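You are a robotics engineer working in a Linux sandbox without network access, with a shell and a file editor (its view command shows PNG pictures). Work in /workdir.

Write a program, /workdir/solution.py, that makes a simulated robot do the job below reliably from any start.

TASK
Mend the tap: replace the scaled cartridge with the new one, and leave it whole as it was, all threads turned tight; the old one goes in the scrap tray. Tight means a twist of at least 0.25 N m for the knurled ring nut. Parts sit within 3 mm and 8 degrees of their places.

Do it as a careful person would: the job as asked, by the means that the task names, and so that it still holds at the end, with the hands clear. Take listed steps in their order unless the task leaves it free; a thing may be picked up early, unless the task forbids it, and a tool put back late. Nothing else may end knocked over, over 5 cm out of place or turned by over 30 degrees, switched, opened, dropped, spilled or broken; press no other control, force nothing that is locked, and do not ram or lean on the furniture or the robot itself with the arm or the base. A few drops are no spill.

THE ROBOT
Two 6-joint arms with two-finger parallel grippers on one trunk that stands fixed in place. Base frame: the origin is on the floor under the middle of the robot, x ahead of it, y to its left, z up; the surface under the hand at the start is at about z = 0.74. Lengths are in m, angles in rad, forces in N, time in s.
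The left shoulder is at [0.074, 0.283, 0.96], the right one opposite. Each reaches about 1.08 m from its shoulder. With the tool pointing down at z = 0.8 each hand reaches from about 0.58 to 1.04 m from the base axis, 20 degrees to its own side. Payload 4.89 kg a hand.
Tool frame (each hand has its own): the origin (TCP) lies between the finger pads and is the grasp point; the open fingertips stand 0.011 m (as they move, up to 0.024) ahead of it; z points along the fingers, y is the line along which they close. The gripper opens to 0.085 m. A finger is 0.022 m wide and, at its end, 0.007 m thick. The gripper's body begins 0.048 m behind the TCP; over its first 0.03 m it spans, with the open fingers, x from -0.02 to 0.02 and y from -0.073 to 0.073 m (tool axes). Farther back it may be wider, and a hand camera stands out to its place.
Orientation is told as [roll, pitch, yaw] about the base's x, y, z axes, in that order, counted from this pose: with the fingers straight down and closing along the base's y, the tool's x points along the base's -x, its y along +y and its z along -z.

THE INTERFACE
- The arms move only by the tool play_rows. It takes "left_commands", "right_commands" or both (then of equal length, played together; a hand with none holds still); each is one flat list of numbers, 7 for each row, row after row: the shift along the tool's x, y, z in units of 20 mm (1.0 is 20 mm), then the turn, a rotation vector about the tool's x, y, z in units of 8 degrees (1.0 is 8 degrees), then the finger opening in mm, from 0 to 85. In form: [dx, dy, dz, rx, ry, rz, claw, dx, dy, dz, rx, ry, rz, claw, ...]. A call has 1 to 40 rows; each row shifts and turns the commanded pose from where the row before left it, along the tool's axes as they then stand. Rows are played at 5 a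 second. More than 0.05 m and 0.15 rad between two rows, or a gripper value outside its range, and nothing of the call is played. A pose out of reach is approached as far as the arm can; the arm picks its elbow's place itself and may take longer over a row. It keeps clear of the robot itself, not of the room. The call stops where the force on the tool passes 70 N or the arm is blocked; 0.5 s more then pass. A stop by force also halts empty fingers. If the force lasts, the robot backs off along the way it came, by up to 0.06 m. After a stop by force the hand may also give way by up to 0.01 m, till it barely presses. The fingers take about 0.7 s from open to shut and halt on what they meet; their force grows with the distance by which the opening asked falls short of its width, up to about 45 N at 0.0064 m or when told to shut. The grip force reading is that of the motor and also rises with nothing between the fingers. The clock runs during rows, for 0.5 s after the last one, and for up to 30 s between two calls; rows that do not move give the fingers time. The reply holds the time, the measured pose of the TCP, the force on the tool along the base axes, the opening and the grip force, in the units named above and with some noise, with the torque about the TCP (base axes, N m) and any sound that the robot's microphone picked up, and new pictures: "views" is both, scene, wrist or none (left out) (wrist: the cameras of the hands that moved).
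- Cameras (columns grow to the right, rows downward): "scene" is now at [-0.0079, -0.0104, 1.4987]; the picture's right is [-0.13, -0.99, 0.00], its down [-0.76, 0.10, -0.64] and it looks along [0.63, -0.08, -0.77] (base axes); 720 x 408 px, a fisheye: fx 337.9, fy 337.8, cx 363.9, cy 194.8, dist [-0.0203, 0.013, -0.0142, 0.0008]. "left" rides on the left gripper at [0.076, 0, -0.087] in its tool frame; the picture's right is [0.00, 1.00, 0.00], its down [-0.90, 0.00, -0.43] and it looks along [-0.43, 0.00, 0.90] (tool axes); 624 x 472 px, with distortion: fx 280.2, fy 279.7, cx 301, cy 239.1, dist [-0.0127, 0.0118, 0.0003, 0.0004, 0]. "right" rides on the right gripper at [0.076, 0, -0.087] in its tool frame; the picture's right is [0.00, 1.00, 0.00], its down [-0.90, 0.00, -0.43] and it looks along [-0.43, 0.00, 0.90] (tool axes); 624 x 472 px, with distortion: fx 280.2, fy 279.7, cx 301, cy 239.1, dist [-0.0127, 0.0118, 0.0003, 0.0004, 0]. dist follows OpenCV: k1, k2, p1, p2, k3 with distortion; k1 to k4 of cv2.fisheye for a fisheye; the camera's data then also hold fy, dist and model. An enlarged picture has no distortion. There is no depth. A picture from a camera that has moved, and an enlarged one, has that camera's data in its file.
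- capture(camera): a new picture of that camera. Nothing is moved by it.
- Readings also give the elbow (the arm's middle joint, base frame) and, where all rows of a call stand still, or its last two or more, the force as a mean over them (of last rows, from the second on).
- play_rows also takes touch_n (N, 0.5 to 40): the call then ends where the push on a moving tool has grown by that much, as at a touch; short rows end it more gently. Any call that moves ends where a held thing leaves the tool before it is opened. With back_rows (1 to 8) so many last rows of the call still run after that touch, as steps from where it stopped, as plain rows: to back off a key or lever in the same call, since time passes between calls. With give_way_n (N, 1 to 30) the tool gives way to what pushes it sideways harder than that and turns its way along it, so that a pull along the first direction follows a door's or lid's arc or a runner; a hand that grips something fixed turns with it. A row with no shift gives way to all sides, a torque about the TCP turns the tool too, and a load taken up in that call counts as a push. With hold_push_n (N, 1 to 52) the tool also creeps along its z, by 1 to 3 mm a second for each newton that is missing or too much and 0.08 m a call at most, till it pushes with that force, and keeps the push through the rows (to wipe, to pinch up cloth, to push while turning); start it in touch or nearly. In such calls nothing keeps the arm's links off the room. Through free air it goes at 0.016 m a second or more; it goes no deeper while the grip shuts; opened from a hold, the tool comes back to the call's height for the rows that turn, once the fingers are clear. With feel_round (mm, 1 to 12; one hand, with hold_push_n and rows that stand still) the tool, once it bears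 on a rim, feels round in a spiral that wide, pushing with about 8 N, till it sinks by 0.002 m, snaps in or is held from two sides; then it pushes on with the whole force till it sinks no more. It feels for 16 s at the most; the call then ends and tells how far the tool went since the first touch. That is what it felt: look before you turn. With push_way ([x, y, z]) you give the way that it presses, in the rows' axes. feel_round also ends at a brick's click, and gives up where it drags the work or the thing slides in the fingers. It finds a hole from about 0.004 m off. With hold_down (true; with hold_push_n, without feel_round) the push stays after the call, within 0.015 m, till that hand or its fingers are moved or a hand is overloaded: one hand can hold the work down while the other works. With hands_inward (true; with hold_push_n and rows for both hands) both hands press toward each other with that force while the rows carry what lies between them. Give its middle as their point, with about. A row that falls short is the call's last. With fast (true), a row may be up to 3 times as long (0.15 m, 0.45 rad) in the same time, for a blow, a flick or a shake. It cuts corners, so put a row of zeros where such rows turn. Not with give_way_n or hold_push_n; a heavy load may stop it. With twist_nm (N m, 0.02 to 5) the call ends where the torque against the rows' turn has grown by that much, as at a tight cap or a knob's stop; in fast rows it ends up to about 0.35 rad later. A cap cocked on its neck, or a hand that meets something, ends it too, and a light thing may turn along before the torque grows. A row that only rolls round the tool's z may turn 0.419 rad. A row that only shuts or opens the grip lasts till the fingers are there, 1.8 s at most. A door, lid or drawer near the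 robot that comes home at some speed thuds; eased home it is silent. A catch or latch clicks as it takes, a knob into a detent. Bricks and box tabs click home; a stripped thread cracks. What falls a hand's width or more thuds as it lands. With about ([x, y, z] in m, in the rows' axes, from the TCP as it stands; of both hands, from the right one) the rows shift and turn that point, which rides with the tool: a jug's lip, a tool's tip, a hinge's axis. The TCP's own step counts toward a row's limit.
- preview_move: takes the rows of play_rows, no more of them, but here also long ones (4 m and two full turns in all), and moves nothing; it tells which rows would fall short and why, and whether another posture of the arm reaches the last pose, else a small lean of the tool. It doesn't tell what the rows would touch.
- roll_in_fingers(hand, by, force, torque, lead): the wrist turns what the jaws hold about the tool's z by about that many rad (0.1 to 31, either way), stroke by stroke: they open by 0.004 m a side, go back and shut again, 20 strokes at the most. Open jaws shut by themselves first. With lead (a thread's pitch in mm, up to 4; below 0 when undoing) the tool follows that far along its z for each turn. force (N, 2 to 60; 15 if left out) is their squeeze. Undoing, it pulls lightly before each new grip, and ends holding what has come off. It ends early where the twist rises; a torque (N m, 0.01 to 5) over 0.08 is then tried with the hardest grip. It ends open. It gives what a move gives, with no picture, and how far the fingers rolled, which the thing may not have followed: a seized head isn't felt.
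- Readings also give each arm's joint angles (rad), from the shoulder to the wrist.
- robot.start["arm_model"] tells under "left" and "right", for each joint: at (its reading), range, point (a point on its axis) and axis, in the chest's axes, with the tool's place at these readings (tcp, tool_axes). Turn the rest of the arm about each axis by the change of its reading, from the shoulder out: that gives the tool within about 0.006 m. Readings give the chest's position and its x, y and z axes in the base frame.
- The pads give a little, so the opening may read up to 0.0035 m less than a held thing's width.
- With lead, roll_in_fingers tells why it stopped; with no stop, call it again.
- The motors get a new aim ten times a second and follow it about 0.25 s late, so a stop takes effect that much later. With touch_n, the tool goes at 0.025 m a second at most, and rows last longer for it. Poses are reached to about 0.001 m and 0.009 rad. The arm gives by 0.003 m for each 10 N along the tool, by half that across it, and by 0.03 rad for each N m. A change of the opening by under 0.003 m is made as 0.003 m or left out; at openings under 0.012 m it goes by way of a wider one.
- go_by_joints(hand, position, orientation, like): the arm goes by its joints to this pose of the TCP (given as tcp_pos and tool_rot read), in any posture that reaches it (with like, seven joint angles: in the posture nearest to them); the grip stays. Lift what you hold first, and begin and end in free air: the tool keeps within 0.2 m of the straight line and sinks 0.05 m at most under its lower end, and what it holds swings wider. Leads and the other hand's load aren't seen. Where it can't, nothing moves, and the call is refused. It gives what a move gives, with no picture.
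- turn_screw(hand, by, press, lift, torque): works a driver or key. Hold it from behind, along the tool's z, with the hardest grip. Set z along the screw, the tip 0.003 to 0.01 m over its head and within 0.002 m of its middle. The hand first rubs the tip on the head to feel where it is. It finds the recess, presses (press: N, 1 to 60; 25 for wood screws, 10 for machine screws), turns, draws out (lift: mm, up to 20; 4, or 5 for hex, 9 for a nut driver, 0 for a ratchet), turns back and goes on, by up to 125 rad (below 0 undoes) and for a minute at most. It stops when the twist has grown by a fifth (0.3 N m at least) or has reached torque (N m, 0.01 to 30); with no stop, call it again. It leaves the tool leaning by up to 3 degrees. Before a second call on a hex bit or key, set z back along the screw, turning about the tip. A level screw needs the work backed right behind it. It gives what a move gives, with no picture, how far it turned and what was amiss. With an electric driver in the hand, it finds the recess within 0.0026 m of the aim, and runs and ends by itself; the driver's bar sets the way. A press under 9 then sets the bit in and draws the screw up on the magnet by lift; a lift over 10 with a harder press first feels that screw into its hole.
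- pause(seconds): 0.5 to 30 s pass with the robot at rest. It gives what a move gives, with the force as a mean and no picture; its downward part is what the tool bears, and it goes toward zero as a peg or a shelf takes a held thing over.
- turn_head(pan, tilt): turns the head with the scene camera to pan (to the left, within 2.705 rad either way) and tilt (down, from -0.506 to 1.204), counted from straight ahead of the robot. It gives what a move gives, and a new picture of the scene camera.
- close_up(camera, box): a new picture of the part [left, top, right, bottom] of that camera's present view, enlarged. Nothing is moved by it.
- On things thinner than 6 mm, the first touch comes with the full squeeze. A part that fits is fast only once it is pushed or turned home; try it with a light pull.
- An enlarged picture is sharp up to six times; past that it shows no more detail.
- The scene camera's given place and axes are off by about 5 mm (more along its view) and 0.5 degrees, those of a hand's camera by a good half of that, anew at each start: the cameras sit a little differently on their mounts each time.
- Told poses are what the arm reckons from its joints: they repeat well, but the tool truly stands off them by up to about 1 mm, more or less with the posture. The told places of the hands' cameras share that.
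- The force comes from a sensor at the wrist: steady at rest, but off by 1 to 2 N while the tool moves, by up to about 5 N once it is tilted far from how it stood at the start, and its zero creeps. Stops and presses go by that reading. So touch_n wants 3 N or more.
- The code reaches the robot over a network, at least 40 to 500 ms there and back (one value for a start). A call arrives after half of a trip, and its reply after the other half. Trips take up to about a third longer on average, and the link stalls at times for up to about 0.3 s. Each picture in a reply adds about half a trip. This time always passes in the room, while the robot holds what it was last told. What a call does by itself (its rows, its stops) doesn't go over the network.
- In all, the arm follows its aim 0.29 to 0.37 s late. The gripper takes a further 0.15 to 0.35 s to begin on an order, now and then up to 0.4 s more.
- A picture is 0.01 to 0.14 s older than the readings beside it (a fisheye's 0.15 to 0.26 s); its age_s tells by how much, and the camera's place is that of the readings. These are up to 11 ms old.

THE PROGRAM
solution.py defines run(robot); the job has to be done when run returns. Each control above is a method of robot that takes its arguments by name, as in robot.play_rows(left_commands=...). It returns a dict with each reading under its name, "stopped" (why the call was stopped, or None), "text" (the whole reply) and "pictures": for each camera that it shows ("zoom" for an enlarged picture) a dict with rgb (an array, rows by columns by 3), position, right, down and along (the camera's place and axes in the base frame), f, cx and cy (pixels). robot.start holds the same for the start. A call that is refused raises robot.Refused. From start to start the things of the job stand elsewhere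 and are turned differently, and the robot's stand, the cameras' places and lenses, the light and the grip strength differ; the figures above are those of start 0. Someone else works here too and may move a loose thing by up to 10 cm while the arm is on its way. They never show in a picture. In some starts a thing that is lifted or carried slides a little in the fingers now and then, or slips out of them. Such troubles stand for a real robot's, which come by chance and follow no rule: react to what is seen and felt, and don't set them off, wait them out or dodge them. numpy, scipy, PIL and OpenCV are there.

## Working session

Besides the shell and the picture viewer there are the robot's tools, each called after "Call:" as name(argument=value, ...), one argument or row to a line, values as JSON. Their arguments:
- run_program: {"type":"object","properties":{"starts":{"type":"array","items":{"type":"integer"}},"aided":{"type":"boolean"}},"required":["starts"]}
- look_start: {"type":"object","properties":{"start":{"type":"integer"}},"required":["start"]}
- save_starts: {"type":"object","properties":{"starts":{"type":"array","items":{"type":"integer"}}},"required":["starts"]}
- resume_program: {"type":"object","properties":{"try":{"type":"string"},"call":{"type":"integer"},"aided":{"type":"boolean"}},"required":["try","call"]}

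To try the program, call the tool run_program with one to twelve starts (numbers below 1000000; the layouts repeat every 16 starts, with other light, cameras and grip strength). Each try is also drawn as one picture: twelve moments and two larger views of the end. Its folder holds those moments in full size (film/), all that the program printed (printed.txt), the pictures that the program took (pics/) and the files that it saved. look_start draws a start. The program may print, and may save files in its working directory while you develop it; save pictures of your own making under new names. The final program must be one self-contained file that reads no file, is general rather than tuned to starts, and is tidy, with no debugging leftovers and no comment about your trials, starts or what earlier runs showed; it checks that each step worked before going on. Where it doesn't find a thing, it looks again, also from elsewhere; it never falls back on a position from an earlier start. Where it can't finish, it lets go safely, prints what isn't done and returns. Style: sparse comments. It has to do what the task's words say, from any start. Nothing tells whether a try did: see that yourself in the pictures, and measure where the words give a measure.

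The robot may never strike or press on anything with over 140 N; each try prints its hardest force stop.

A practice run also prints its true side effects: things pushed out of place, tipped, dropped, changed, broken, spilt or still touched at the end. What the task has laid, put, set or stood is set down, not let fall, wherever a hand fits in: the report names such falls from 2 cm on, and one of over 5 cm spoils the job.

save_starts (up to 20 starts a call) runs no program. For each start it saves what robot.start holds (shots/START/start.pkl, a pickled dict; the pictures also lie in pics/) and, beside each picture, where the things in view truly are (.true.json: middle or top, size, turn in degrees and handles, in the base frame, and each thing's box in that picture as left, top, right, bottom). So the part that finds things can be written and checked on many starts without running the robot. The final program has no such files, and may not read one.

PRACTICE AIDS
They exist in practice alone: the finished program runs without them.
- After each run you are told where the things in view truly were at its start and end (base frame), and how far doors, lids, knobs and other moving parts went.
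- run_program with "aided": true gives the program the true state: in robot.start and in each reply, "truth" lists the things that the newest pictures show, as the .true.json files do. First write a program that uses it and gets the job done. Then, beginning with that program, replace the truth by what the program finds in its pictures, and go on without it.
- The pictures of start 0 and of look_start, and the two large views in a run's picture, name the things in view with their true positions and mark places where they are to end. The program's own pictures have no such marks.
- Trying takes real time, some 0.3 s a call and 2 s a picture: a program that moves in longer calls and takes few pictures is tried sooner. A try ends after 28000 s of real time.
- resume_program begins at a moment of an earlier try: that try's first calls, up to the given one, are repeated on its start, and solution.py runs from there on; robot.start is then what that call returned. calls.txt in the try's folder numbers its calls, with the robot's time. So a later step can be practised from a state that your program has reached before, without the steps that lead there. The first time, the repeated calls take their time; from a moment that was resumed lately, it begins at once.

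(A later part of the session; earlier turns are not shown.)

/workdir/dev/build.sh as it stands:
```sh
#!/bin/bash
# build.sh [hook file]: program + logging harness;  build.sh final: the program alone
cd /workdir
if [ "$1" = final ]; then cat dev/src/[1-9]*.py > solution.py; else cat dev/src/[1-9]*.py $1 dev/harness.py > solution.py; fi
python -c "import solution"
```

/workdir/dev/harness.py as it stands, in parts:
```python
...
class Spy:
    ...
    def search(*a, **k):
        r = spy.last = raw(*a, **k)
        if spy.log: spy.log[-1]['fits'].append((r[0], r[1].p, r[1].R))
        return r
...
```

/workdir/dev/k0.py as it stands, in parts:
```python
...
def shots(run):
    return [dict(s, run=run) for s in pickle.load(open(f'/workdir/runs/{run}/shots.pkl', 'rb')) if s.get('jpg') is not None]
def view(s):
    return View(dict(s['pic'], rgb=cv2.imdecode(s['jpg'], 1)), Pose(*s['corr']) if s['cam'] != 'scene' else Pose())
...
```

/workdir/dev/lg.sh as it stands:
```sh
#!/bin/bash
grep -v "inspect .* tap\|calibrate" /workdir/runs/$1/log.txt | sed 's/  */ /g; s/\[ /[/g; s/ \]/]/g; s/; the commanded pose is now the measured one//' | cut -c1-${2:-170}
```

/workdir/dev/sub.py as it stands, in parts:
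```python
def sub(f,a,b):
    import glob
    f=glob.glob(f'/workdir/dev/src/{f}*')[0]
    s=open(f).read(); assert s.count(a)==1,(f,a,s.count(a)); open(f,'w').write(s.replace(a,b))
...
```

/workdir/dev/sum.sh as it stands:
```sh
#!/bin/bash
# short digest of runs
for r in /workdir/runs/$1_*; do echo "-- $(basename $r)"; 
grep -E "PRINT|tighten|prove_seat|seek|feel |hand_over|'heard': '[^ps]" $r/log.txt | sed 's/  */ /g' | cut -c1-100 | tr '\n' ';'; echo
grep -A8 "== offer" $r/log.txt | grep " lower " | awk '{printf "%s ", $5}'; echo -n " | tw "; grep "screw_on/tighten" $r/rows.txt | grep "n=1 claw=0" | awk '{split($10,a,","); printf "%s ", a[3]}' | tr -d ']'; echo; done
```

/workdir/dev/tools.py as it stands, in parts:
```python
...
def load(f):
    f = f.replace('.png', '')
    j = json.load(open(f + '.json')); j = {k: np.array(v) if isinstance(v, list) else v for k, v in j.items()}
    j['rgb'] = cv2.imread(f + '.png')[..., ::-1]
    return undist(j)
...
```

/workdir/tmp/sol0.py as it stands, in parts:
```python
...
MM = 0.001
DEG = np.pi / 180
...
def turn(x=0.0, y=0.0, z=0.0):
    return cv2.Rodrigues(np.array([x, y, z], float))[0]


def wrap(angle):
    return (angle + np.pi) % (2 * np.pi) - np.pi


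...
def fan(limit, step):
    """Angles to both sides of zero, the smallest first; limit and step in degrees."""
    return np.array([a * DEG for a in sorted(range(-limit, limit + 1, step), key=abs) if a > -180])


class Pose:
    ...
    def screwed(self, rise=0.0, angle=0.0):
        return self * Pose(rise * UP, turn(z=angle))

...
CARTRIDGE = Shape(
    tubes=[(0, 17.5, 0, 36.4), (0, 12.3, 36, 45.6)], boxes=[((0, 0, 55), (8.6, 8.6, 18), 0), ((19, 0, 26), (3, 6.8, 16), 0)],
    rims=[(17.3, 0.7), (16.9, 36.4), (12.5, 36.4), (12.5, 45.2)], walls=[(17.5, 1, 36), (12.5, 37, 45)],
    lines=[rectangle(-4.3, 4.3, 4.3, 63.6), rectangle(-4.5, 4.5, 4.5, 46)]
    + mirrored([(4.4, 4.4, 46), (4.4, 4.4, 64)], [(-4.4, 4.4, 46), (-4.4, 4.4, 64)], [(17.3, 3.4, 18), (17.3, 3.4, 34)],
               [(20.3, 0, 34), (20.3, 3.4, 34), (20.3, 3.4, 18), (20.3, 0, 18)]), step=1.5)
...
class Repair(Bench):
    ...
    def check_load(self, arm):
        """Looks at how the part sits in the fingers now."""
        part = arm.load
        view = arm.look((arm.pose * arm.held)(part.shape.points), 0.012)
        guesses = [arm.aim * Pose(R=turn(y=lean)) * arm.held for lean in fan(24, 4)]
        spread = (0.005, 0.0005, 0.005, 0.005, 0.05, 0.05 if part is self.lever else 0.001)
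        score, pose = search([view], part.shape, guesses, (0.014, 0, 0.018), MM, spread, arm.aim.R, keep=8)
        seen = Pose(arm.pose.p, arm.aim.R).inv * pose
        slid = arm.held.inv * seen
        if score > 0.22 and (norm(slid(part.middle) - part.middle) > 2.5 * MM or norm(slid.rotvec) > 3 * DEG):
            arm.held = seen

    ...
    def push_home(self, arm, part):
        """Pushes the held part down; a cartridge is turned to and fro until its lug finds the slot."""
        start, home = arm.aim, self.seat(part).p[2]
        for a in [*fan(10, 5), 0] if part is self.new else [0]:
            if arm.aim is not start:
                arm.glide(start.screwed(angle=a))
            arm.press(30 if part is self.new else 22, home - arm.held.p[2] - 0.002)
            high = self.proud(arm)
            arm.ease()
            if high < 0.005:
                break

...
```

```bash
cd /workdir; for r in runs/030_* runs/026_*; do echo "-- $r"; grep "push_home" $r/rows.txt | awk '$7 ~ /./' | grep "claw=30" | cut -c1-170 | head -14; done
```

```text
-- runs/030_start36
190 343.9 push_home/press left n=6 claw=30 [0.7203,-0.0056,0.8928] [-0.002,-0.002,-0.171] [-0.1,1.1,9.9] [-0.08,-0.09,0.02] 0.0348 35.3 other [-0.8, 0.2, 0.4] None
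191 345.4 push_home/press left n=4 claw=30 [0.72,-0.0063,0.8914] [0.003,-0.004,-0.171] [-5.8,3.3,23.8] [0.08,0.03,0.01] 0.0348 34.8 other [-0.6, 0.1, 0.4] None
192 346.6 push_home/press left n=2 claw=30 [0.72,-0.0063,0.8913] [0.002,-0.004,-0.171] [-7.1,4.4,27.8] [0.04,0.03,0.0] 0.0348 35.3 other [-0.2, 0.2, 0.4] None
193 347.8 fit/push_home left n=2 claw=30 [0.7199,-0.0061,0.8914] [0.0,-0.005,-0.171] [1.8,0.2,-2.2] [-0.17,-0.16,0.0] 0.0348 34.7 other [-0.7, 0.1, 0.8] None
-- runs/030_start37
191 374.6 push_home/press left n=6 claw=30 [0.8624,0.1294,0.8944] [0.007,-0.005,-0.997] [1.4,-1.5,11.8] [0.01,0.03,0.01] 0.0347 21.1 other [0.1, 0.0, 0.0] None
192 376.3 push_home/press left n=4 claw=30 [0.8626,0.1294,0.8907] [0.005,-0.003,-0.997] [-2.5,-1.9,19.1] [0.09,0.16,0.03] 0.0347 21.6 other [0.3, 0.0, -0.1] None
193 377.6 push_home/press left n=2 claw=30 [0.8627,0.1292,0.8882] [0.004,-0.003,-0.998] [-3.4,-1.0,23.5] [-0.02,0.23,0.0] 0.0347 21.8 other [0.2, 0.0, -0.2] None
194 378.8 fit/push_home left n=2 claw=30 [0.8627,0.1292,0.8882] [0.004,-0.003,-0.998] [4.0,-2.6,-0.1] [-0.05,-0.05,-0.01] 0.0347 21.0 other [0.1, 0.1, 0.1] None
-- runs/030_start39
189 410.3 push_home/press left n=6 claw=30 [0.8158,0.0137,0.8984] [-0.002,-0.007,-0.178] [-4.7,2.0,18.9] [0.05,0.06,0.0] 0.0349 31.0 other [0.1, 0.2, -0.7] None
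190 411.7 push_home/press left n=2 claw=30 [0.8154,0.014,0.8979] [-0.002,-0.009,-0.176] [-7.3,3.5,25.0] [0.05,0.1,0.06] 0.0349 31.7 other [0.2, 0.3, -0.9] None
191 412.9 push_home/press left n=1 claw=30 [0.8152,0.0145,0.8967] [0.0,-0.005,-0.176] [-10.0,4.8,28.4] [0.08,0.22,0.09] 0.0349 31.9 other [0.1, 0.1, -0.9] None
192 414.4 fit/push_home left n=2 claw=30 [0.8154,0.0144,0.8967] [0.002,0.003,-0.176] [-3.8,2.7,1.5] [0.06,0.07,-0.01] 0.0349 31.6 other [0.1, 0.3, -0.5] None
193 415.6 fit/push_home left n=1 claw=30 [0.8157,0.0143,0.8974] [0.004,0.009,-0.26] [-2.9,2.3,-4.0] [0.17,0.14,0.1] 0.0349 31.9 other [0.1, 0.3, -0.7] None
194 417.8 push_home/press left n=6 claw=30 [0.8155,0.0143,0.897] [0.002,-0.004,-0.261] [-7.9,4.9,21.1] [0.17,0.18,0.02] 0.0349 31.4 other [0.0, 0.4, -0.4] None
195 419.2 push_home/press left n=2 claw=30 [0.8154,0.0144,0.8969] [0.002,-0.005,-0.261] [-9.2,5.8,26.1] [0.14,0.21,0.05] 0.0349 31.8 other [0.0, 0.3, -0.5] None
196 420.4 push_home/press left n=1 claw=30 [0.8151,0.0143,0.8957] [0.0,-0.005,-0.26] [-10.2,6.1,27.8] [0.11,0.22,0.12] 0.0349 32.4 other [0.1, 0.3, -0.6] None
197 421.8 fit/push_home left n=2 claw=30 [0.8153,0.0142,0.8956] [0.0,0.003,-0.262] [-3.7,2.9,0.6] [0.09,0.03,0.04] 0.0349 31.5 other [0.1, 0.4, -0.2] None
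253 531.7 push_home/press left n=5 claw=30 [0.8171,0.0132,0.8943] [0.005,0.058,-0.178] [-1.5,0.7,12.3] [0.02,0.03,0.01] 0.0349 30.8 other [0.1, -0.5, -0.2] None
254 533.5 push_home/press left n=4 claw=30 [0.8174,0.0133,0.8907] [0.005,0.054,-0.178] [-3.0,-1.0,19.9] [0.08,0.06,-0.02] 0.0349 30.5 other [0.3, -0.4, -0.4] None
255 534.9 push_home/press left n=2 claw=30 [0.8173,0.0131,0.8904] [0.004,0.051,-0.18] [-4.1,-0.9,26.5] [0.05,0.03,-0.01] 0.0349 30.5 other [0.3, -0.5, -0.1] None
256 536.1 push_home/press left n=1 claw=30 [0.8173,0.0131,0.8903] [0.004,0.051,-0.18] [-4.6,0.0,28.4] [0.01,0.03,-0.02] 0.0349 30.4 other [0.3, -0.4, -0.4] None
257 537.6 fit/push_home left n=2 claw=30 [0.8175,0.0131,0.8903] [0.003,0.056,-0.18] [-0.6,-2.5,0.8] [-0.11,-0.14,-0.02] 0.0349 30.1 other [-0.1, -0.5, 0.1] None
-- runs/030_start40
191 350.1 push_home/press left n=6 claw=30 [0.7436,0.1575,0.8937] [-0.002,0.0,-0.499] [-2.6,1.2,12.0] [0.02,0.09,0.0] 0.0349 21.2 other [0.3, 1.0, 0.6] None
192 351.7 push_home/press left n=4 claw=30 [0.7436,0.1574,0.8909] [0.0,-0.003,-0.499] [-6.3,2.0,21.9] [0.03,0.08,0.01] 0.0349 20.6 other [0.0, 1.0, 0.8] None
193 353.7 push_home/press left n=2 claw=30 [0.7441,0.1573,0.8887] [-0.002,-0.005,-0.501] [-2.8,1.6,24.7] [0.01,0.15,0.03] 0.0349 24.0 other [0.4, 1.1, 0.8] None
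194 354.8 fit/push_home left n=2 claw=30 [0.7442,0.1573,0.8887] [-0.002,-0.002,-0.501] [2.5,-0.1,-0.2] [-0.03,-0.17,0.0] 0.0349 23.9 other [0.2, 0.9, 0.6] None
-- runs/030_start41
194 350.3 push_home/press left n=6 claw=30 [0.6928,-0.0046,0.8907] [0.002,-0.007,-0.154] [-2.3,1.7,15.3] [0.05,0.03,-0.01] 0.035 19.3 other [-0.9, -0.3, -0.6] None
195 351.6 push_home/press left n=3 claw=30 [0.6933,-0.0049,0.8883] [0.0,-0.009,-0.154] [-3.0,2.6,23.7] [0.06,0.15,0.0] 0.035 20.8 other [-1.0, -0.4, -0.3] None
196 352.8 fit/push_home left n=2 claw=30 [0.6933,-0.0049,0.8883] [0.0,-0.005,-0.154] [0.6,0.0,1.1] [-0.02,-0.07,-0.01] 0.035 20.4 other [-1.0, -0.4, -0.3] None
-- runs/030_start42
191 368.2 push_home/press left n=6 claw=30 [0.7141,-0.0049,0.8905] [-0.005,-0.007,0.37] [-3.8,2.2,20.3] [0.09,0.17,0.02] 0.0348 28.9 other [0.3, 0.5, 0.6] None
192 369.4 push_home/press left n=2 claw=30 [0.7141,-0.0049,0.8905] [-0.005,-0.009,0.37] [-5.3,2.8,27.2] [0.12,0.16,-0.01] 0.0348 28.9 other [0.7, -0.1, 0.2] None
193 370.7 fit/push_home left n=2 claw=30 [0.7141,-0.0049,0.8905] [-0.005,-0.009,0.37] [-0.5,0.3,1.4] [-0.06,-0.12,0.02] 0.0348 28.5 other [0.2, 0.1, 0.2] None
-- runs/026_start32
190 342.0 push_home/press left n=4 claw=30 [0.7737,0.0644,0.8967] [-0.002,0.0,0.462] [-1.5,1.8,9.7] [-0.03,0.03,0.0] 0.0348 21.3 None
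191 343.3 push_home/press left n=3 claw=30 [0.7735,0.0645,0.8953] [-0.005,-0.005,0.464] [-1.0,1.3,17.7] [0.07,0.07,0.0] 0.0348 22.2 None
192 344.2 push_home/press left n=1 claw=30 [0.7735,0.0645,0.8933] [-0.005,-0.005,0.464] [-0.6,1.8,17.5] [-0.01,0.05,0.01] 0.0348 22.0 None
193 345.1 push_home/press left n=1 claw=30 [0.7738,0.0645,0.8914] [-0.005,-0.005,0.464] [-0.3,1.9,19.0] [-0.03,0.08,0.01] 0.0348 21.9 None
194 346.0 fit/push_home left n=1 claw=30 [0.7738,0.0645,0.8914] [-0.005,-0.003,0.464] [3.1,0.4,1.7] [-0.21,-0.19,0.0] 0.0348 21.4 None
-- runs/026_start33
198 367.5 push_home/press left n=4 claw=30 [0.8332,0.0111,0.8973] [0.0,-0.002,0.078] [1.2,0.5,8.1] [-0.06,-0.16,0.0] 0.0348 21.5 None
199 368.9 push_home/press left n=3 claw=30 [0.8336,0.0109,0.8951] [0.0,-0.005,0.078] [0.6,1.2,14.0] [-0.09,0.0,0.01] 0.0348 21.6 None
200 370.1 push_home/press left n=2 claw=30 [0.8338,0.0108,0.8934] [0.0,-0.001,0.078] [-1.0,1.7,17.7] [-0.07,0.08,0.01] 0.0348 21.7 None
201 371.0 push_home/press left n=1 claw=30 [0.8341,0.0108,0.8932] [0.0,-0.005,0.078] [0.1,1.8,19.7] [-0.07,0.03,0.0] 0.0348 21.5 None
202 372.2 fit/push_home left n=2 claw=30 [0.8342,0.0109,0.8931] [0.0,0.0,0.078] [3.5,0.2,-0.4] [-0.17,-0.1,-0.01] 0.0348 22.1 None
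-- runs/026_start35
187 419.9 push_home/press left n=4 claw=30 [0.6785,0.1329,0.8991] [0.004,-0.002,-0.37] [-2.9,1.4,11.7] [0.01,0.13,0.0] 0.0348 29.3 None
188 421.4 push_home/press left n=2 claw=30 [0.6786,0.133,0.8976] [0.004,-0.003,-0.37] [-4.7,2.2,17.6] [0.01,0.15,-0.01] 0.0348 29.0 None
189 422.7 push_home/press left n=1 claw=30 [0.6786,0.133,0.8965] [0.004,-0.003,-0.37] [-5.2,2.6,20.7] [-0.01,0.19,0.01] 0.0348 29.2 None
190 424.2 fit/push_home left n=2 claw=30 [0.6786,0.133,0.8964] [0.004,-0.005,-0.37] [2.4,0.1,-0.2] [0.06,-0.17,-0.07] 0.0348 29.4 None
191 425.4 fit/push_home left n=1 claw=30 [0.678,0.1331,0.8969] [-0.002,0.003,-0.416] [3.4,0.3,-11.1] [-0.13,-0.15,0.17] 0.0348 29.0 None
192 427.8 push_home/press left n=6 claw=30 [0.678,0.1331,0.8967] [0.0,0.002,-0.421] [-3.9,2.1,17.4] [-0.04,0.19,0.1] 0.0348 29.2 None
193 429.0 push_home/press left n=1 claw=30 [0.6787,0.1331,0.8956] [0.002,-0.002,-0.424] [-5.2,2.7,19.2] [-0.07,0.14,-0.02] 0.0348 29.9 None
194 430.3 fit/push_home left n=1 claw=30 [0.6787,0.1331,0.8955] [0.002,-0.002,-0.424] [2.6,0.5,-0.9] [-0.19,-0.03,-0.02] 0.0348 28.8 None
195 431.6 fit/push_home left n=1 claw=30 [0.678,0.1331,0.8969] [0.002,0.0,-0.323] [-0.1,0.3,-14.6] [-0.08,-0.06,-0.08] 0.0348 29.3 None
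196 434.1 push_home/press left n=7 claw=30 [0.679,0.1329,0.897] [0.001,-0.007,-0.321] [-4.7,1.8,17.3] [-0.05,0.17,0.0] 0.0348 28.9 None
197 435.4 push_home/press left n=1 claw=30 [0.679,0.1329,0.897] [0.001,-0.009,-0.321] [-6.0,3.2,20.7] [-0.07,0.13,-0.01] 0.0348 29.2 None
198 436.8 fit/push_home left n=2 claw=30 [0.679,0.1328,0.897] [0.003,-0.007,-0.321] [2.1,0.4,-1.2] [-0.09,-0.18,-0.05] 0.0348 29.0 None
199 438.3 fit/push_home left n=2 claw=30 [0.6781,0.1333,0.8977] [0.0,-0.004,-0.461] [3.5,1.5,-9.8] [-0.16,-0.04,0.36] 0.0348 29.1 None
200 440.7 push_home/press left n=6 claw=30 [0.6783,0.1333,0.8975] [0.0,-0.005,-0.47] [-3.8,2.6,17.0] [-0.1,0.18,0.12] 0.0348 28.9 None
-- runs/026_start47
217 413.9 push_home/press left n=4 claw=30 [0.825,0.0342,0.8965] [0.0,-0.002,0.246] [0.9,0.8,7.6] [-0.12,-0.11,-0.01] 0.0349 18.3 None
218 415.3 push_home/press left n=3 claw=30 [0.8249,0.0342,0.8923] [-0.003,-0.004,0.246] [-0.1,-0.4,11.9] [-0.15,-0.12,0.04] 0.0349 18.0 None
219 416.6 push_home/press left n=2 claw=30 [0.8249,0.0342,0.8913] [-0.002,-0.006,0.246] [-0.5,0.8,17.7] [-0.04,-0.07,0.05] 0.0349 17.8 None
220 417.6 push_home/press left n=1 claw=30 [0.8249,0.0342,0.8912] [-0.002,-0.007,0.247] [-1.4,1.6,20.6] [-0.05,-0.08,0.0] 0.0349 18.7 None
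221 418.9 fit/push_home left n=2 claw=30 [0.825,0.0343,0.8912] [-0.002,-0.002,0.246] [2.1,-0.1,-0.3] [-0.08,-0.3,0.01] 0.0349 17.9 None
```

```bash
cd /workdir; cat dev/k0.py; cat dev/sub.py; cat > dev/k6.py <<'EOF'
import sys; sys.path.insert(0,'dev')
from k0 import *
import glob
for run in sorted(glob.glob('runs/030_*')+glob.glob('runs/026_*')):
    run=run[5:]
    for s in shots(run):
        if s['held'] and 'cartridge' in s['held'][0] and s['ctx'][-1]=='check_load' and s.get('jpg') is not None:
            v=view(s); aim=Pose(*s['hand'][:2]); held=Pose(*s['held'][1:])
            name='new cartridge' if 'new' in s['held'][0] else 'scaled cartridge'
            t=s['truth'][name]; ty=(t['yaw']-90)*DEG
            guesses=[aim*Pose(R=turn(y=l))*held.screwed(angle=a) for l in fan(24,4) for a in fan(8,8)]
            sc,p=search([v],CARTRIDGE,guesses,(0.014,0,0.018),MM,(0.005,0.0005,0.005,0.005,0.05,0.1),aim.R,keep=8)
            seen=aim.inv*p
            print(run,s['n'],name,round(sc,2),'yaw err before',round(wrap((aim*held).yaw-ty)/DEG,1),'after',round(wrap(p.yaw-ty)/DEG,1),np.round((held.inv*seen).p*1000,1),np.round((held.inv*seen).rotvec/DEG,1))
EOF
python dev/k6.py
```

```text
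import sys, pickle, glob; sys.path[:0] = ['/workdir/tmp', '/workdir/dev']
from tools import *
open('/workdir/tmp/sol0.py', 'w').write(''.join(open(f).read() for f in sorted(glob.glob('/workdir/dev/src/[1-9]*.py'))))
import sol0 as S
from sol0 import *
def shots(run):
    return [dict(s, run=run) for s in pickle.load(open(f'/workdir/runs/{run}/shots.pkl', 'rb')) if s.get('jpg') is not None]
def view(s):
    return View(dict(s['pic'], rgb=cv2.imdecode(s['jpg'], 1)), Pose(*s['corr']) if s['cam'] != 'scene' else Pose())
def history(run):
    snaps, hist = pickle.load(open(f'/workdir/runs/{run}/snaps.pkl', 'rb'))
    return snaps, [[View(dict(rgb=cv2.imdecode(im, 1), f=f, cx=m[0], cy=m[1], position=p, right=R[:, 0], down=R[:, 1], along=R[:, 2])) for im, f, m, p, R in h] for h in hist]
def fit(i, n=420): return cv2.resize(i, None, fx=n/max(i.shape), fy=n/max(i.shape), interpolation=cv2.INTER_AREA)
def sub(f,a,b):
    import glob
    f=glob.glob(f'/workdir/dev/src/{f}*')[0]
    s=open(f).read(); assert s.count(a)==1,(f,a,s.count(a)); open(f,'w').write(s.replace(a,b))
def between(f,a,b,new):
    import glob
    f=glob.glob(f'/workdir/dev/src/{f}*')[0]
    s=open(f).read(); assert s.count(a)==1,(f,a,s.count(a)); i=s.index(a); j=s.index(b,i+1) if b else len(s); open(f,'w').write(s[:i]+new+s[j:])
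```

```bash
cd /workdir; ls runs/030_start39 runs/033_start39 runs/030_start36; python - <<'EOF'
import pickle
L=pickle.load(open('runs/030_start39/shots.pkl','rb'))
print(len(L), L[0].keys())
for s in L:
    if s['held'] and 'cartridge' in s['held'][0]: print(s['n'], s['ctx'], s.get('jpg') is not None)
EOF
ls runs/*/pics 2>/dev/null | head
```

```text
runs/030_start36:
calls.txt
film.png
log.txt
printed.txt
rows.txt
shots.pkl
snaps.pkl
solution.py

runs/030_start39:
calls.txt
film.png
log.txt
printed.txt
rows.txt
shots.pkl
snaps.pkl
solution.py

runs/033_start39:
calls.txt
film
film.png
log.txt
pics
printed.txt
rows.txt
shots.pkl
snaps.pkl
solution.py
135 dict_keys(['n', 'ctx', 'cam', 'pic', 'truth', 'hand', 'corr', 'held', 'stack', 'fits'])
155 ['persist', 'scrap', 'glance'] False
156 ['persist', 'scrap', 'check_load'] False
184 ['persist', 'fit', 'offer', 'glance'] False
185 ['persist', 'fit', 'offer', 'check_load'] False
249 ['persist', 'fit', 'offer', 'glance'] False
250 ['persist', 'fit', 'offer', 'check_load'] False
runs/016_start7/pics:
432_zoom.png

runs/032_start39/pics:
492_zoom.json
492_zoom.png
493_zoom.json
493_zoom.png
494_zoom.json
494_zoom.png
```

```bash
cd /workdir; PYTHONPATH=dev python - <<'EOF'
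from sub import *
sub(5,"0.05, 0.05 if part is self.lever else 0.001)","0.05, 0.08 if part.keyed else 0.001)")
sub(5,"            if high < 0.005:\n","            if high < 0.004:\n")
EOF
cat tmp/most.py; dev/build.sh tmp/most.py; cat dev/mock.py | head -120
```

```text
MOST = 8
"""Kinematic stand-in for the simulator, for checking logic and planning only."""
import sys,pickle,glob,time,traceback
sys.path.insert(0,'/workdir/dev'); import lay, tools
open('/workdir/tmp/sol.py','w').write(''.join(open(f).read() for f in sorted(glob.glob('/workdir/dev/src/[1-9]*.py'))))
sys.path.insert(0,'/workdir/tmp'); import sol; from sol import *
def lp(t,off=0,z=TABLE,d=0): x,y,a=lay.P(t,off); return standing((x,y),z,(a+d)*DEG)
class FakeView:
    def __init__(s,*a): s.camera=Pose(); s.W=dict(s.m.W)
class Mock:
    class Refused(Exception): pass
    def __init__(s,n,drop=None,move=None,seed=0):
        s.start=pickle.load(open(f'/workdir/shots/{n if n!=2 else 18}/start.pkl','rb')); l=s.l=lay.L[n%16]; l['tap scrap']['centre']=l['tap scrap']['top']
        s.rng=np.random.default_rng(seed); s.drop,s.move=drop,move
        tap=lp(l['mixer tap'],.023)
        s.W={'tap':tap,'scrap tray':lp(l['tap scrap'],d=90),'dish':lp(l['new cartridge']),'leaflet':lp(l['leaflet']),'new cartridge':lp(l['new cartridge'],z=.744),
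             'lever':tap.screwed(.15),'dome':tap.screwed(.112),'ring nut':tap.screwed(.1145),'old cartridge':tap.screwed(.1)}
        s.H={h:dict(cmd=Pose(s.start[h+'_tcp_pos']),pos=Pose(s.start[h+'_tcp_pos']),claw=.085,part=None,push=0,tw=0) for h in('left','right')}
        s.t=0; s.calls=s.pics=0; s.thread=6*np.pi; s.log=[]
    def reply(s,stopped=None):
        r=dict(stopped=stopped,time_s=s.t)
        for h,H in s.H.items(): r.update({h+'_tcp_pos':H['pos'].p,h+'_tool_rot':Rotation.from_matrix(H['pos'].R).as_euler('xyz'),h+'_wrist_force':[0,0,H['push']],h+'_moment':[0,0,H['tw']],h+'_opening':H['w'] if H['part'] else H['claw']})
        return r
    def turn_head(s,**k): pass
    def pause(s,seconds): s.t+=seconds; return s.reply()
    def close_up(s,**k): s.pics+=1; s.t+=1; return dict(pictures=dict(zoom=None))
    def level(s,p):
        P=np.array([[p[0],p[1],TABLE+.002]])
        return max([TABLE]+[TABLE+h for k,sh,h in(('tap',TAP,.025),('scrap tray',TRAY,.004),('dish',DISH,.004)) if sh.distance(s.W[k].inv(P))[0]<0])
    def scatter(s,part,c,r,Rs):
        while True:
            p=c+turn(z=s.rng.uniform(0,7))@[s.rng.uniform(*r),0,0]; pose=part.resting(p,s.level(p),Rs[s.rng.integers(len(Rs))],part.middle)
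            P=pose(part.shape.points)+.0045*UP
            if min(t.shape.distance(s.W[t.name].inv(P)).min() for t in s.things.values() if t is not part)>.004 and lookup(s.job.from_clutter,P).min()>.02: break
        s.W[part.name]=pose; s.log.append(f'{part.name} at {pose.p} tilt {pose.tilt/DEG:.0f}')
    def play_rows(s,touch_n=None,twist_nm=None,**k):
        h='left' if 'left_commands' in k else 'right'; H=s.H[h]; arm=s.job.arms[h=='right']; rows=np.reshape(k[h+'_commands'],(-1,7)); s.calls+=1; s.t+=.8; tap=s.W['tap']
        assert 1<=len(rows)<=40
        for r in rows:
            assert norm(r[:3])<=2.5 and (norm(r[3:6])*8*DEG<=.15 or (norm(r[3:5])<1e-4 and abs(r[5])*8*DEG<=.419)) and 0<=r[6]<=85,r
            H['cmd']=H['cmd']*Pose(r[:3]*FLIP*.02,turn(*r[3:6]*FLIP*8*DEG)); s.t+=.2+(.6 if len(rows)==1 and abs(H['claw']-r[6]/1000)>.002 else 0); H['claw']=r[6]/1000
            c=H['cmd']; assert arm.links(c+-.002*UP) is not None or arm.links(c) is not None,('out of reach',h,c.p,arm.posture(c)[2])
            if H['part'] and H['claw']>H['w']: H['part']=None
            if not H['part']:
                for p in s.job.parts:
                    q=s.W[p.name].inv*H['pos']; w=p.width
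                    if norm((s.W[p.name].p-tap.p)[:2])<.01 and abs(q.p[2]-p.hold)>.006: continue
                    if p.shape is LEVER: w=.022 if q.p[0]>.04 else p.height if abs(q.R[2,1])>.7 else w
                    if (norm(q.p-p.middle)<.033 or w==.022 and norm(q.p-[.055,0,.03])<.01) and H['claw']<w<=H.get('last',1) and not (p is s.job.nut and s.job.dome in s.job.stack): H.update(part=p,w=w,held=q.inv); break
            H['last']=H['claw']; p=H['part']; z=c.p[2]; H['tw']=0; stop=None
            if p:
                pose=c*H['held']; over=norm((pose.p-tap.p)[:2])<.004; low=pose(p.shape.edges[:,:3])[:,2].min()
                floor=TABLE+p.seat+(p is s.job.nut)*(6*np.pi-s.thread)*THREAD if over else s.level(pose.p)
                z+=max(0,floor-low)
                if p is s.job.nut and over and (s.thread>0 or floor>low):
                    s.thread=max(0,s.thread+r[5]*8*DEG); H['tw']=max(0,s.thread-6*np.pi)*5
                    if s.thread>0: z=c.p[2]+floor-low
                    if twist_nm and H['tw']>twist_nm: stop='asked'; s.thread=6*np.pi
            elif H['claw']<.035:
                tip=c(-fingertip(H['claw'])*UP); tops=[s.W[q.name].p[2]+q.height for q in s.job.parts if norm((s.W[q.name].p-tip)[:2])<.01 and (H['claw']<.01 or not q.keyed)]
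                z+=max(0,max(tops+[s.level(tip)])-tip[2])
            H['pos']=c+(z-c.p[2])*UP; H['push']=2200*(z-c.p[2])
            if p: s.W[p.name]=H['pos']*H['held']
            if p and s.drop and s.drop[0]==p.name and arm.load and not touch_n and norm(r[:2])>.3:
                s.drop=(s.drop[0],s.drop[1]-1)
                if s.drop[1]<=0:
                    A=p.attitudes(); k_=s.rng.integers(3); A=[R for R in A if round(R[2,2])==k_-1] or A
                    s.scatter(p,c.p,(0,.18),A); H['part']=s.drop=None; stop='the held thing left the tool'
            if s.move and not p and s.t>s.move[1]:
                q=s.things[s.move[0]]
                if .1<norm(s.W[q.name].p-c.p)<.2 and norm((s.W[q.name].p-tap.p)[:2])>.05: s.scatter(q,s.W[q.name].p,(.05,.1),[s.W[q.name].R]); s.move=None
            if touch_n and abs(H['push'])>touch_n: stop='asked'
            if stop:
                for G in s.H.values(): G['cmd']=G['pos']; G['push']=0
                return s.reply(stop)
        return s.reply()
def trial(n,verbose=False,**kw):
    m=Mock(n,**kw); job=m.job=Repair(m); m.things={t.name:t for t in(job.tap,job.tray,job.dish,job.leaflet,*job.parts)}
    for a in job.arms: a.aim=a.pose=m.H[a.name]['cmd']
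    def search(views,shape,guesses,extent,*a,**k):
        for t in m.things.values():
            c=getattr(t,'middle',UP*0); T=m.W[t.name]
            for g in guesses:
                if t.shape is shape and norm(g(c)-T(c))<norm(extent)+.004 and g.R[:,2]@T.R[:,2]>.9: return .5,(T if getattr(t,'keyed',1) else T.screwed(angle=(T.inv*g).yaw))
        return 0.05,guesses[0]
    sol.search=search; sol.settle=lambda v,sh,p,*a:search(v,sh,[p],(0,0,0)); sol.View=FakeView; Arm.calibrate=lambda s:True
    Bench.by_colour=staticmethod(lambda v,shape,*a:(.5,[m.W[t.name] for t in m.things.values() if t.shape is shape][-1]))
    def chart(s,views):
        c=np.array(m.l['small teal t-shirt']['centre'][:2]); free=(norm(GRID[...,:2]-c,axis=2)>.115)&(abs(GRID[...,1])<.58)&(abs(GRID[...,0]-.73)<.42)
        s.from_clutter=ndimage.distance_transform_edt(free)*CELL
    Bench.chart=chart; Bench.find_lug=lambda *a:None
    Bench.change=lambda s,e:sum(np.exp(-(norm((GRID-W[p.name](p.middle))[...,:2]-.008,axis=2)/.02)**2) for p in s.parts for W in(e[0].W,m.W) if norm(e[0].W[p.name].p-m.W[p.name].p)>.005)+0*GRID[...,0]
    FakeView.m=m
    Bench.is_blue=lambda s,v,part,pose:norm(m.W['new cartridge'].p-pose.p)<.01
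    out=[]; sol.print=lambda *a:out.append(' '.join(map(str,a)))
    for name in('pick','set_down','hand_over','hold_down'):
        def wrapped(*a,f=getattr(job,name),name=name):
            r=f(*a)
            if verbose: out.append({'pick':lambda:f'{r.name[0].upper()}:{a[0].name[:4]}','set_down':lambda:f'->{a[1].p[:2]}{a[1].yaw/DEG:.0f}','hand_over':lambda:f'HO {a[0].name}>{r.name}','hold_down':lambda:f'(h{heading(a[0].aim.R[:,2])/DEG:.0f},{a[0].aim.tilt/DEG:.0f})'}[name]())
            return r
        setattr(job,name,wrapped)
    t0=time.time()
    try: job.work()
    except Exception: out.append(traceback.format_exc()[-900:])
    tap=m.W['tap']; ok=all(norm(m.W[p.name].p-tap.screwed(p.seat).p)<.002 for p in job.parts if p is not job.old) and norm(m.W['old cartridge'].p-m.W['scrap tray'].p)<.06
    print(n,'OK ' if ok else 'FAIL',f't={m.t:.0f} calls={m.calls} pics={m.pics} cpu={time.time()-t0:.0f}',kw or '',*m.log,'|',*(out if verbose or not ok else [len(out)]),flush=True)
    return ok
if __name__=='__main__':
    for n in map(int,sys.argv[1:]): trial(n,True)
```

Call:
run_program(
  starts=[39,38,43,44,45,46,48,49],
  aided=true,
)

```text
start 39: the program ran to its end; ended at 837 s after 393 calls; force stops 0; side effects: none; picture: runs/034_start39/film.png
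truly, at the start (base frame, m): mixer tap middle [0.839, 0.009, 0.802], turned 80.0 degrees; new cartridge middle [0.803, 0.233, 0.776], turned 61.0 degrees; chrome dome middle [0.816, 0.013, 0.871], turned 80.0 degrees; tap lever middle [0.847, 0.007, 0.906], turned 80.0 degrees; tap scrap top [0.754, -0.22, 0.744], turned 80.0 degrees; leaflet middle [0.547, 0.311, 0.873], turned 91.0 degrees; small teal t-shirt middle [0.547, -0.121, 0.777], its own corners (two of the hem, then the upper outer ends) [[0.477, -0.122, 0.742], [0.531, -0.123, 0.741], [0.574, -0.216, 0.741], [0.487, -0.04, 0.745]], the middle of its top edge [0.638, -0.128, 0.741], 20% lying open; white spares dish middle [0.802, 0.234, 0.746], turned 61.0 degrees; scrap tray middle [0.754, -0.22, 0.754], turned 80.0 degrees
truly, at the end (base frame, m): mixer tap middle [0.839, 0.009, 0.802], turned 80.0 degrees; new cartridge middle [0.818, 0.012, 0.872], turned 80.0 degrees; chrome dome middle [0.816, 0.013, 0.871], turned 80.0 degrees; tap lever middle [0.847, 0.007, 0.906], turned 80.0 degrees; scaled cartridge middle [0.736, -0.187, 0.776], turned 15.0 degrees; tap scrap top [0.754, -0.22, 0.744], turned 80.0 degrees; leaflet middle [0.547, 0.311, 0.873], turned 91.0 degrees
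Setback: the lever is not where it was last seen

start 38: the program ran to its end; ended at 860 s after 388 calls; force stops 0; side effects: none; picture: runs/034_start38/film.png
truly, at the start (base frame, m): mixer tap middle [0.698, -0.011, 0.802], turned 118.0 degrees; new cartridge middle [0.661, 0.223, 0.776], turned 72.0 degrees; chrome dome middle [0.678, -0.022, 0.871], turned 118.0 degrees; tap lever middle [0.706, -0.007, 0.906], turned 118.0 degrees; tap scrap top [0.615, -0.251, 0.744], turned 127.0 degrees; scrap tray middle [0.615, -0.251, 0.754], turned 127.0 degrees; leaflet middle [0.357, 0.107, 0.873], turned 99.0 degrees; small teal t-shirt middle [0.397, -0.221, 0.777], its own corners (two of the hem, then the upper outer ends) [[0.327, -0.222, 0.742], [0.382, -0.223, 0.741], [0.424, -0.315, 0.741], [0.337, -0.14, 0.745]], the middle of its top edge [0.488, -0.228, 0.741], 20% lying open; white spares dish middle [0.66, 0.224, 0.746], turned 72.0 degrees
truly, at the end (base frame, m): mixer tap middle [0.698, -0.011, 0.802], turned 118.0 degrees; new cartridge middle [0.679, -0.021, 0.872], turned 118.0 degrees; chrome dome middle [0.677, -0.022, 0.871], turned 118.0 degrees; tap lever middle [0.705, -0.007, 0.906], turned 118.0 degrees; scaled cartridge middle [0.617, -0.251, 0.776], turned 118.0 degrees; tap scrap top [0.615, -0.251, 0.744], turned 127.0 degrees

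start 43: the program ran to its end; ended at 199 s after 114 calls; force stops 0; side effects: none; picture: runs/034_start43/film.png
truly, at the start (base frame, m): mixer tap middle [0.764, -0.138, 0.802], turned 76.0 degrees; new cartridge middle [0.647, 0.188, 0.776], turned 99.0 degrees; chrome dome middle [0.742, -0.132, 0.871], turned 76.0 degrees; tap lever middle [0.773, -0.14, 0.906], turned 76.0 degrees; tap scrap top [0.699, -0.346, 0.744], turned 96.0 degrees; scrap tray middle [0.699, -0.346, 0.754], turned 96.0 degrees; leaflet middle [0.417, 0.171, 0.873], turned 95.0 degrees; small teal t-shirt middle [0.397, -0.271, 0.777], its own corners (two of the hem, then the upper outer ends) [[0.327, -0.272, 0.742], [0.382, -0.273, 0.741], [0.424, -0.365, 0.741], [0.337, -0.19, 0.745]], the middle of its top edge [0.488, -0.278, 0.741], 20% lying open; white spares dish middle [0.645, 0.187, 0.746], turned 99.0 degrees
truly, at the end (base frame, m): mixer tap middle [0.764, -0.138, 0.802], turned 76.0 degrees; new cartridge middle [0.647, 0.188, 0.776], turned 99.0 degrees; chrome dome middle [0.742, -0.132, 0.871], turned 76.0 degrees; tap lever middle [0.773, -0.14, 0.906], turned 76.0 degrees; tap scrap top [0.699, -0.346, 0.744], turned 96.0 degrees
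Setback: the left arm finds no clear way
Setback: the left arm finds no clear way
Setback: the left arm finds no clear way
Setback: the left arm finds no clear way
Setback: the left arm finds no clear way
Setback: the left arm finds no clear way
Not done: take off the lever
Not done: take off the dome
Not done: take off the ring nut
Not done: scrap the old cartridge
Not done: fit the new cartridge
Not done: fit the ring nut
Not done: fit the dome
Not done: fit the lever

start 44: the program ran to its end; ended at 785 s after 361 calls; force stops 0; side effects: none; picture: runs/034_start44/film.png
truly, at the start (base frame, m): mixer tap middle [0.762, 0.076, 0.802], turned 100.0 degrees; new cartridge middle [0.771, 0.295, 0.776], turned 85.0 degrees; chrome dome middle [0.74, 0.072, 0.871], turned 100.0 degrees; tap lever middle [0.771, 0.077, 0.906], turned 100.0 degrees; tap scrap top [0.769, -0.108, 0.744], turned 90.0 degrees; small teal t-shirt middle [0.497, -0.121, 0.777], its own corners (two of the hem, then the upper outer ends) [[0.427, -0.122, 0.742], [0.481, -0.123, 0.741], [0.524, -0.216, 0.741], [0.437, -0.04, 0.745]], the middle of its top edge [0.588, -0.128, 0.741], 20% lying open; leaflet middle [0.491, 0.284, 0.873], turned 88.0 degrees; scrap tray middle [0.769, -0.108, 0.754], turned 90.0 degrees
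truly, at the end (base frame, m): mixer tap middle [0.762, 0.076, 0.802], turned 100.0 degrees; new cartridge middle [0.742, 0.072, 0.872], turned 100.0 degrees; chrome dome middle [0.74, 0.072, 0.871], turned 99.0 degrees; tap lever middle [0.771, 0.077, 0.906], turned 100.0 degrees; scaled cartridge middle [0.771, -0.11, 0.776], turned 100.0 degrees; tap scrap top [0.769, -0.108, 0.744], turned 90.0 degrees; leaflet middle [0.491, 0.284, 0.873], turned 88.0 degrees

start 45: the program ran to its end; ended at 781 s after 396 calls; force stops 0; side effects: none; picture: runs/034_start45/film.png
truly, at the start (base frame, m): mixer tap middle [0.739, -0.109, 0.802], turned 103.0 degrees; new cartridge middle [0.762, 0.072, 0.776], turned 74.0 degrees; chrome dome middle [0.716, -0.114, 0.871], turned 103.0 degrees; tap lever middle [0.747, -0.107, 0.906], turned 103.0 degrees; tap scrap top [0.792, -0.358, 0.744], turned 85.0 degrees; leaflet middle [0.493, 0.193, 0.873], turned 96.0 degrees; small teal t-shirt middle [0.497, -0.221, 0.777], its own corners (two of the hem, then the upper outer ends) [[0.427, -0.222, 0.742], [0.481, -0.223, 0.741], [0.524, -0.316, 0.741], [0.437, -0.14, 0.745]], the middle of its top edge [0.588, -0.228, 0.741], 20% lying open; white spares dish middle [0.76, 0.072, 0.746], turned 74.0 degrees; scrap tray middle [0.792, -0.358, 0.754], turned 85.0 degrees
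truly, at the end (base frame, m): mixer tap middle [0.739, -0.109, 0.802], turned 103.0 degrees; new cartridge middle [0.718, -0.114, 0.872], turned 103.0 degrees; chrome dome middle [0.716, -0.114, 0.871], turned 101.0 degrees; tap lever middle [0.747, -0.106, 0.906], turned 103.0 degrees; scaled cartridge middle [0.79, -0.361, 0.776], turned 103.0 degrees; tap scrap top [0.792, -0.358, 0.744], turned 85.0 degrees
Setback: the lever is not where it was last seen

start 46: the program ran to its end; ended at 899 s after 496 calls; force stops 0; side effects: none; picture: runs/034_start46/film.png
truly, at the start (base frame, m): mixer tap middle [0.813, 0.0, 0.802], turned 43.0 degrees; new cartridge middle [0.797, 0.331, 0.776], turned 125.0 degrees; chrome dome middle [0.797, 0.017, 0.871], turned 43.0 degrees; tap lever middle [0.819, -0.006, 0.906], turned 43.0 degrees; tap scrap top [0.734, -0.24, 0.744], turned 76.0 degrees; leaflet middle [0.499, 0.242, 0.873], turned 88.0 degrees; small teal t-shirt middle [0.497, -0.121, 0.777], its own corners (two of the hem, then the upper outer ends) [[0.427, -0.122, 0.742], [0.481, -0.123, 0.741], [0.524, -0.216, 0.741], [0.437, -0.04, 0.745]], the middle of its top edge [0.588, -0.128, 0.741], 20% lying open; white spares dish middle [0.796, 0.33, 0.746], turned 125.0 degrees; scrap tray middle [0.734, -0.24, 0.754], turned 76.0 degrees
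truly, at the end (base frame, m): mixer tap middle [0.812, 0.001, 0.802], turned 44.0 degrees; new cartridge middle [0.798, 0.016, 0.872], turned 41.0 degrees; chrome dome middle [0.796, 0.018, 0.871], turned 49.0 degrees; tap lever middle [0.819, -0.005, 0.906], turned 44.0 degrees; scaled cartridge middle [0.743, -0.243, 0.776], turned 44.0 degrees; tap scrap top [0.734, -0.24, 0.744], turned 76.0 degrees
Setback: the ring nut slipped out of the fingers
Setback: the new cartridge is not seated

start 48: the program ran to its end; ended at 732 s after 381 calls; force stops 0; side effects: none; picture: runs/034_start48/film.png
truly, at the start (base frame, m): mixer tap middle [0.794, 0.075, 0.802], turned 116.0 degrees; new cartridge middle [0.794, 0.323, 0.776], turned 74.0 degrees; chrome dome middle [0.773, 0.065, 0.871], turned 116.0 degrees; tap lever middle [0.802, 0.079, 0.906], turned 116.0 degrees; tap scrap top [0.671, -0.234, 0.744], turned 95.0 degrees; small teal t-shirt middle [0.497, -0.121, 0.777], its own corners (two of the hem, then the upper outer ends) [[0.427, -0.122, 0.742], [0.481, -0.123, 0.741], [0.524, -0.216, 0.741], [0.437, -0.04, 0.745]], the middle of its top edge [0.588, -0.128, 0.741], 20% lying open; leaflet middle [0.511, 0.208, 0.873], turned 92.0 degrees; scrap tray middle [0.671, -0.234, 0.754], turned 95.0 degrees
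truly, at the end (base frame, m): mixer tap middle [0.794, 0.075, 0.802], turned 116.0 degrees; new cartridge middle [0.776, 0.065, 0.872], turned 117.0 degrees; chrome dome middle [0.774, 0.065, 0.871], turned 117.0 degrees; tap lever middle [0.802, 0.079, 0.906], turned 116.0 degrees; scaled cartridge middle [0.673, -0.235, 0.776], turned 126.0 degrees; tap scrap top [0.671, -0.234, 0.744], turned 95.0 degrees

start 49: the program did not end by itself; ended at 606 s after 337 calls; force stops 0; side effects: none; picture: runs/034_start49/film.png
truly, at the start (base frame, m): mixer tap middle [0.858, 0.012, 0.802], turned 94.0 degrees; new cartridge middle [0.833, 0.237, 0.776], turned 80.0 degrees; chrome dome middle [0.835, 0.01, 0.871], turned 94.0 degrees; tap lever middle [0.866, 0.013, 0.906], turned 94.0 degrees; tap scrap top [0.781, -0.265, 0.744], turned 113.0 degrees; small teal t-shirt middle [0.547, -0.221, 0.777], its own corners (two of the hem, then the upper outer ends) [[0.477, -0.222, 0.742], [0.531, -0.223, 0.741], [0.574, -0.316, 0.741], [0.487, -0.14, 0.745]], the middle of its top edge [0.638, -0.228, 0.741], 20% lying open; leaflet middle [0.501, 0.142, 0.873], turned 90.0 degrees
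truly, at the end (base frame, m): mixer tap middle [0.858, 0.012, 0.802], turned 94.0 degrees; new cartridge middle [0.837, 0.01, 0.872], turned 94.0 degrees; chrome dome middle [0.835, 0.011, 0.871], turned 94.0 degrees; tap lever middle [0.737, 0.142, 0.756], turned 94.0 degrees; scaled cartridge middle [0.782, -0.266, 0.776], turned 94.0 degrees; tap scrap top [0.781, -0.265, 0.744], turned 113.0 degrees
```

```bash
cd /workdir; cat runs/034_start49/printed.txt | tail -20; tail -3 runs/034_start49/calls.txt | cut -c1-300; dev/lg.sh 034_start49 | tail -8; echo; dev/lg.sh 034_start43 | head -30; dev/sum.sh 034
```

```text
335 605.3 s close_up
336 605.5 s close_up
337 605.7 s close_up
[308 561s] glance left tap 0.31 err [-0.6 0.6 0.] yaw 0.2 tilt 0.0/0 off [-0.6 -0.4 0.1] 
[309 561s] check_load left 0.50 seen [-0.7 -0.9 -24.3] [0.1 -0.1 30.] held [0. 0. -25.3] [0. 0. 30.] err [1.1 0.6 0.1] yaw 0.2 tilt 0.2/0 
[312 570s] lower left 1.2 at [835.1 11.3 878.5] 
[313 572s] ! {'heard': 'snap'}
[315 574s] press left z 0.8757 F 19.5
[323 585s] press left z 0.9115 F 25.7
[325 588s] prove_seat left dome 0.0 
[331 599s] measure_tap left err [-0.2 0.9 0.] yaw 0.3 tilt 0.0/0 at [834.8 11.2] 4.3 

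[8 8s] find tap [743.3 -128.4] -14 
[8 8s] find scrap tray [697.4 -347.8] -83 
[8 8s] find new cartridge [641.8 190.9] 7 
[8 8s] == take_off lever
[8 8s] choose_grip lever right [743.3 -128.4 913.2] yaw -14 tilt 0 0.02 
[14 26s] measure_tap right err [-0.1 0.3 0.] yaw -0.8 tilt 0.0/0 at [741.7 -131.8] -14.8 
[14 26s] choose_grip lever right [741.7 -131.8 913.2] yaw -15 tilt 0 0.02 
[18 34s] PRINT Setback: the left arm finds no clear way
[26 44s] == take_off lever
[26 44s] choose_grip lever right [741.7 -131.8 913.2] yaw -15 tilt 0 0.02 
[32 57s] measure_tap right err [0.1 0.3 0.] yaw -0.7 tilt 0.0/0 at [741.9 -131.9] -14.7 
[32 57s] choose_grip lever right [741.9 -131.9 913.2] yaw -15 tilt 0 0.02 
[36 65s] PRINT Setback: the left arm finds no clear way
[44 75s] == take_off lever
[44 75s] choose_grip lever right [741.9 -131.9 913.2] yaw -15 tilt 0 0.02 
[50 88s] measure_tap right err [0. 0.2 0.] yaw -0.7 tilt 0.0/0 at [741.8 -132.] -14.7 
[50 88s] choose_grip lever right [741.8 -132. 913.2] yaw -15 tilt 0 0.02 
[54 96s] PRINT Setback: the left arm finds no clear way
[63 106s] == take_off lever
[63 106s] choose_grip lever right [741.8 -132. 913.2] yaw -15 tilt 0 0.02 
[69 120s] measure_tap right err [0.1 0.4 0.] yaw -0.8 tilt 0.0/0 at [741.8 -131.8] -14.8 
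[69 120s] choose_grip lever right [741.8 -131.8 913.2] yaw -15 tilt 0 0.02 
[72 127s] PRINT Setback: the left arm finds no clear way
[81 137s] == take_off lever
[81 137s] choose_grip lever right [741.8 -131.8 913.2] yaw -15 tilt 0 0.02 
[87 151s] measure_tap right err [0.2 0.5 0.] yaw -0.7 tilt 0.0/0 at [742. -131.7] -14.7 
[87 151s] choose_grip lever right [742. -131.7 913.2] yaw -15 tilt 0 0.02 
[90 158s] PRINT Setback: the left arm finds no clear way
[99 168s] == take_off lever
[99 168s] choose_grip lever right [742. -131.7 913.2] yaw -15 tilt 0 0.02 
-- 034_start38
[201 439s] prove_seat left new cartridge 0.0 ;[270 608s] tighten right True 1.05 ;[282 630s] prove_seat right ring nut 0.0 ;[330 740s] prove_seat left dome 0.0 ;[378 838s] prove_seat right lever 0.0 ;
9.2 10.7 1.1 11.8  | tw 0.35 0.11 0.25 0.55 0.55 0.5 0.73 1.05 
-- 034_start39
[203 432s] prove_seat left new cartridge 0.0 ;[268 588s] tighten left True 0.8 ;[280 611s] prove_seat left ring nut 0.0 ;[322 691s] prove_seat left dome 0.0 ;[336 720s] PRINT Setback: the lever is not where it was last seen;[344 733s] == seek lever;[381 814s] prove_seat left lever 0.0 ;
9.7 10.6 1.2 1.4  | tw 0.22 0.19 0.4 0.56 0.77 0.8 
-- 034_start43
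[18 34s] PRINT Setback: the left arm finds no clear way;[36 65s] PRINT Setback: the left arm finds no clear way;[54 96s] PRINT Setback: the left arm finds no clear way;[72 127s] PRINT Setback: the left arm finds no clear way;[90 158s] PRINT Setback: the left arm finds no clear way;[108 189s] PRINT Setback: the left arm finds no clear way;[114 199s] PRINT Not done: take off the lever;[114 199s] PRINT Not done: take off the dome;[114 199s] PRINT Not done: take off the ring nut;[114 199s] PRINT Not done: scrap the old cartridge;[114 199s] PRINT Not done: fit the new cartridge;[114 199s] PRINT Not done: fit the ring nut;[114 199s] PRINT Not done: fit the dome;[114 199s] PRINT Not done: fit the lever;
 | tw 
-- 034_start44
[196 416s] prove_seat left new cartridge 0.0 ;[260 567s] tighten left True 0.95 ;[272 590s] prove_seat left ring nut 0.1 ;[313 686s] prove_seat left dome 0.0 ;[352 765s] prove_seat left lever 0.0 ;
8.8 5.8 1.5 2.1  | tw 0.17 0.45 0.52 0.54 0.36 0.43 0.95 
-- 034_start45
[202 391s] prove_seat left new cartridge 0.0 ;[272 540s] tighten right True 0.94 ;[284 559s] prove_seat right ring nut 0.0 ;[313 620s] feel {"right joints allow a turn about the tool's z of": [4.014, -1.92], 'the right tool ;[326 650s] prove_seat right dome 0.0 ;[340 672s] PRINT Setback: the lever is not where it was last seen;[349 683s] == seek lever;[385 762s] prove_seat right lever 0.0 ;
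9.1 9.0 27.6 1.8  | tw 0.42 0.49 0.22 0.69 0.39 0.94 
-- 034_start46
[120 220s] PRINT Setback: the ring nut slipped out of the fingers;[129 232s] == seek ring nut;[249 466s] feel {"left joints allow a turn about the tool's z of": [2.443, -3.491], 'the left tool w;[267 490s] PRINT Setback: the new cartridge is not seated;[276 501s] == seek new cartridge;[326 585s] prove_seat left new cartridge 0.0 ;[394 728s] tighten left True 0.73 ;[406 746s] prove_seat left ring nut 0.0 ;[443 812s] prove_seat left dome 0.0 ;[485 879s] prove_seat left lever 0.0 ;
21.9 9.4 6.7 2.0 10.5  | tw -0.01 0.18 0.5 0.65 0.43 0.52 0.73 
-- 034_start48
[201 381s] prove_seat left new cartridge 0.0 ;[273 528s] tighten right True 0.83 ;[284 546s] prove_seat right ring nut 0.1 ;[330 642s] prove_seat left dome 0.0 ;[370 711s] prove_seat left lever 0.0 ;
8.6 8.5 1.4 11.5  | tw -0.19 0.48 0.25 0.4 0.39 0.93 0.83 
-- 034_start49
[202 364s] prove_seat left new cartridge 0.0 ;[271 498s] tighten left True 0.99 ;[283 518s] prove_seat left ring nut 0.0 ;[325 588s] prove_seat left dome 0.0 ;
9.2 11.2 1.2  | tw -0.3 0.14 0.5 0.4 0.77 0.64 0.99 
```

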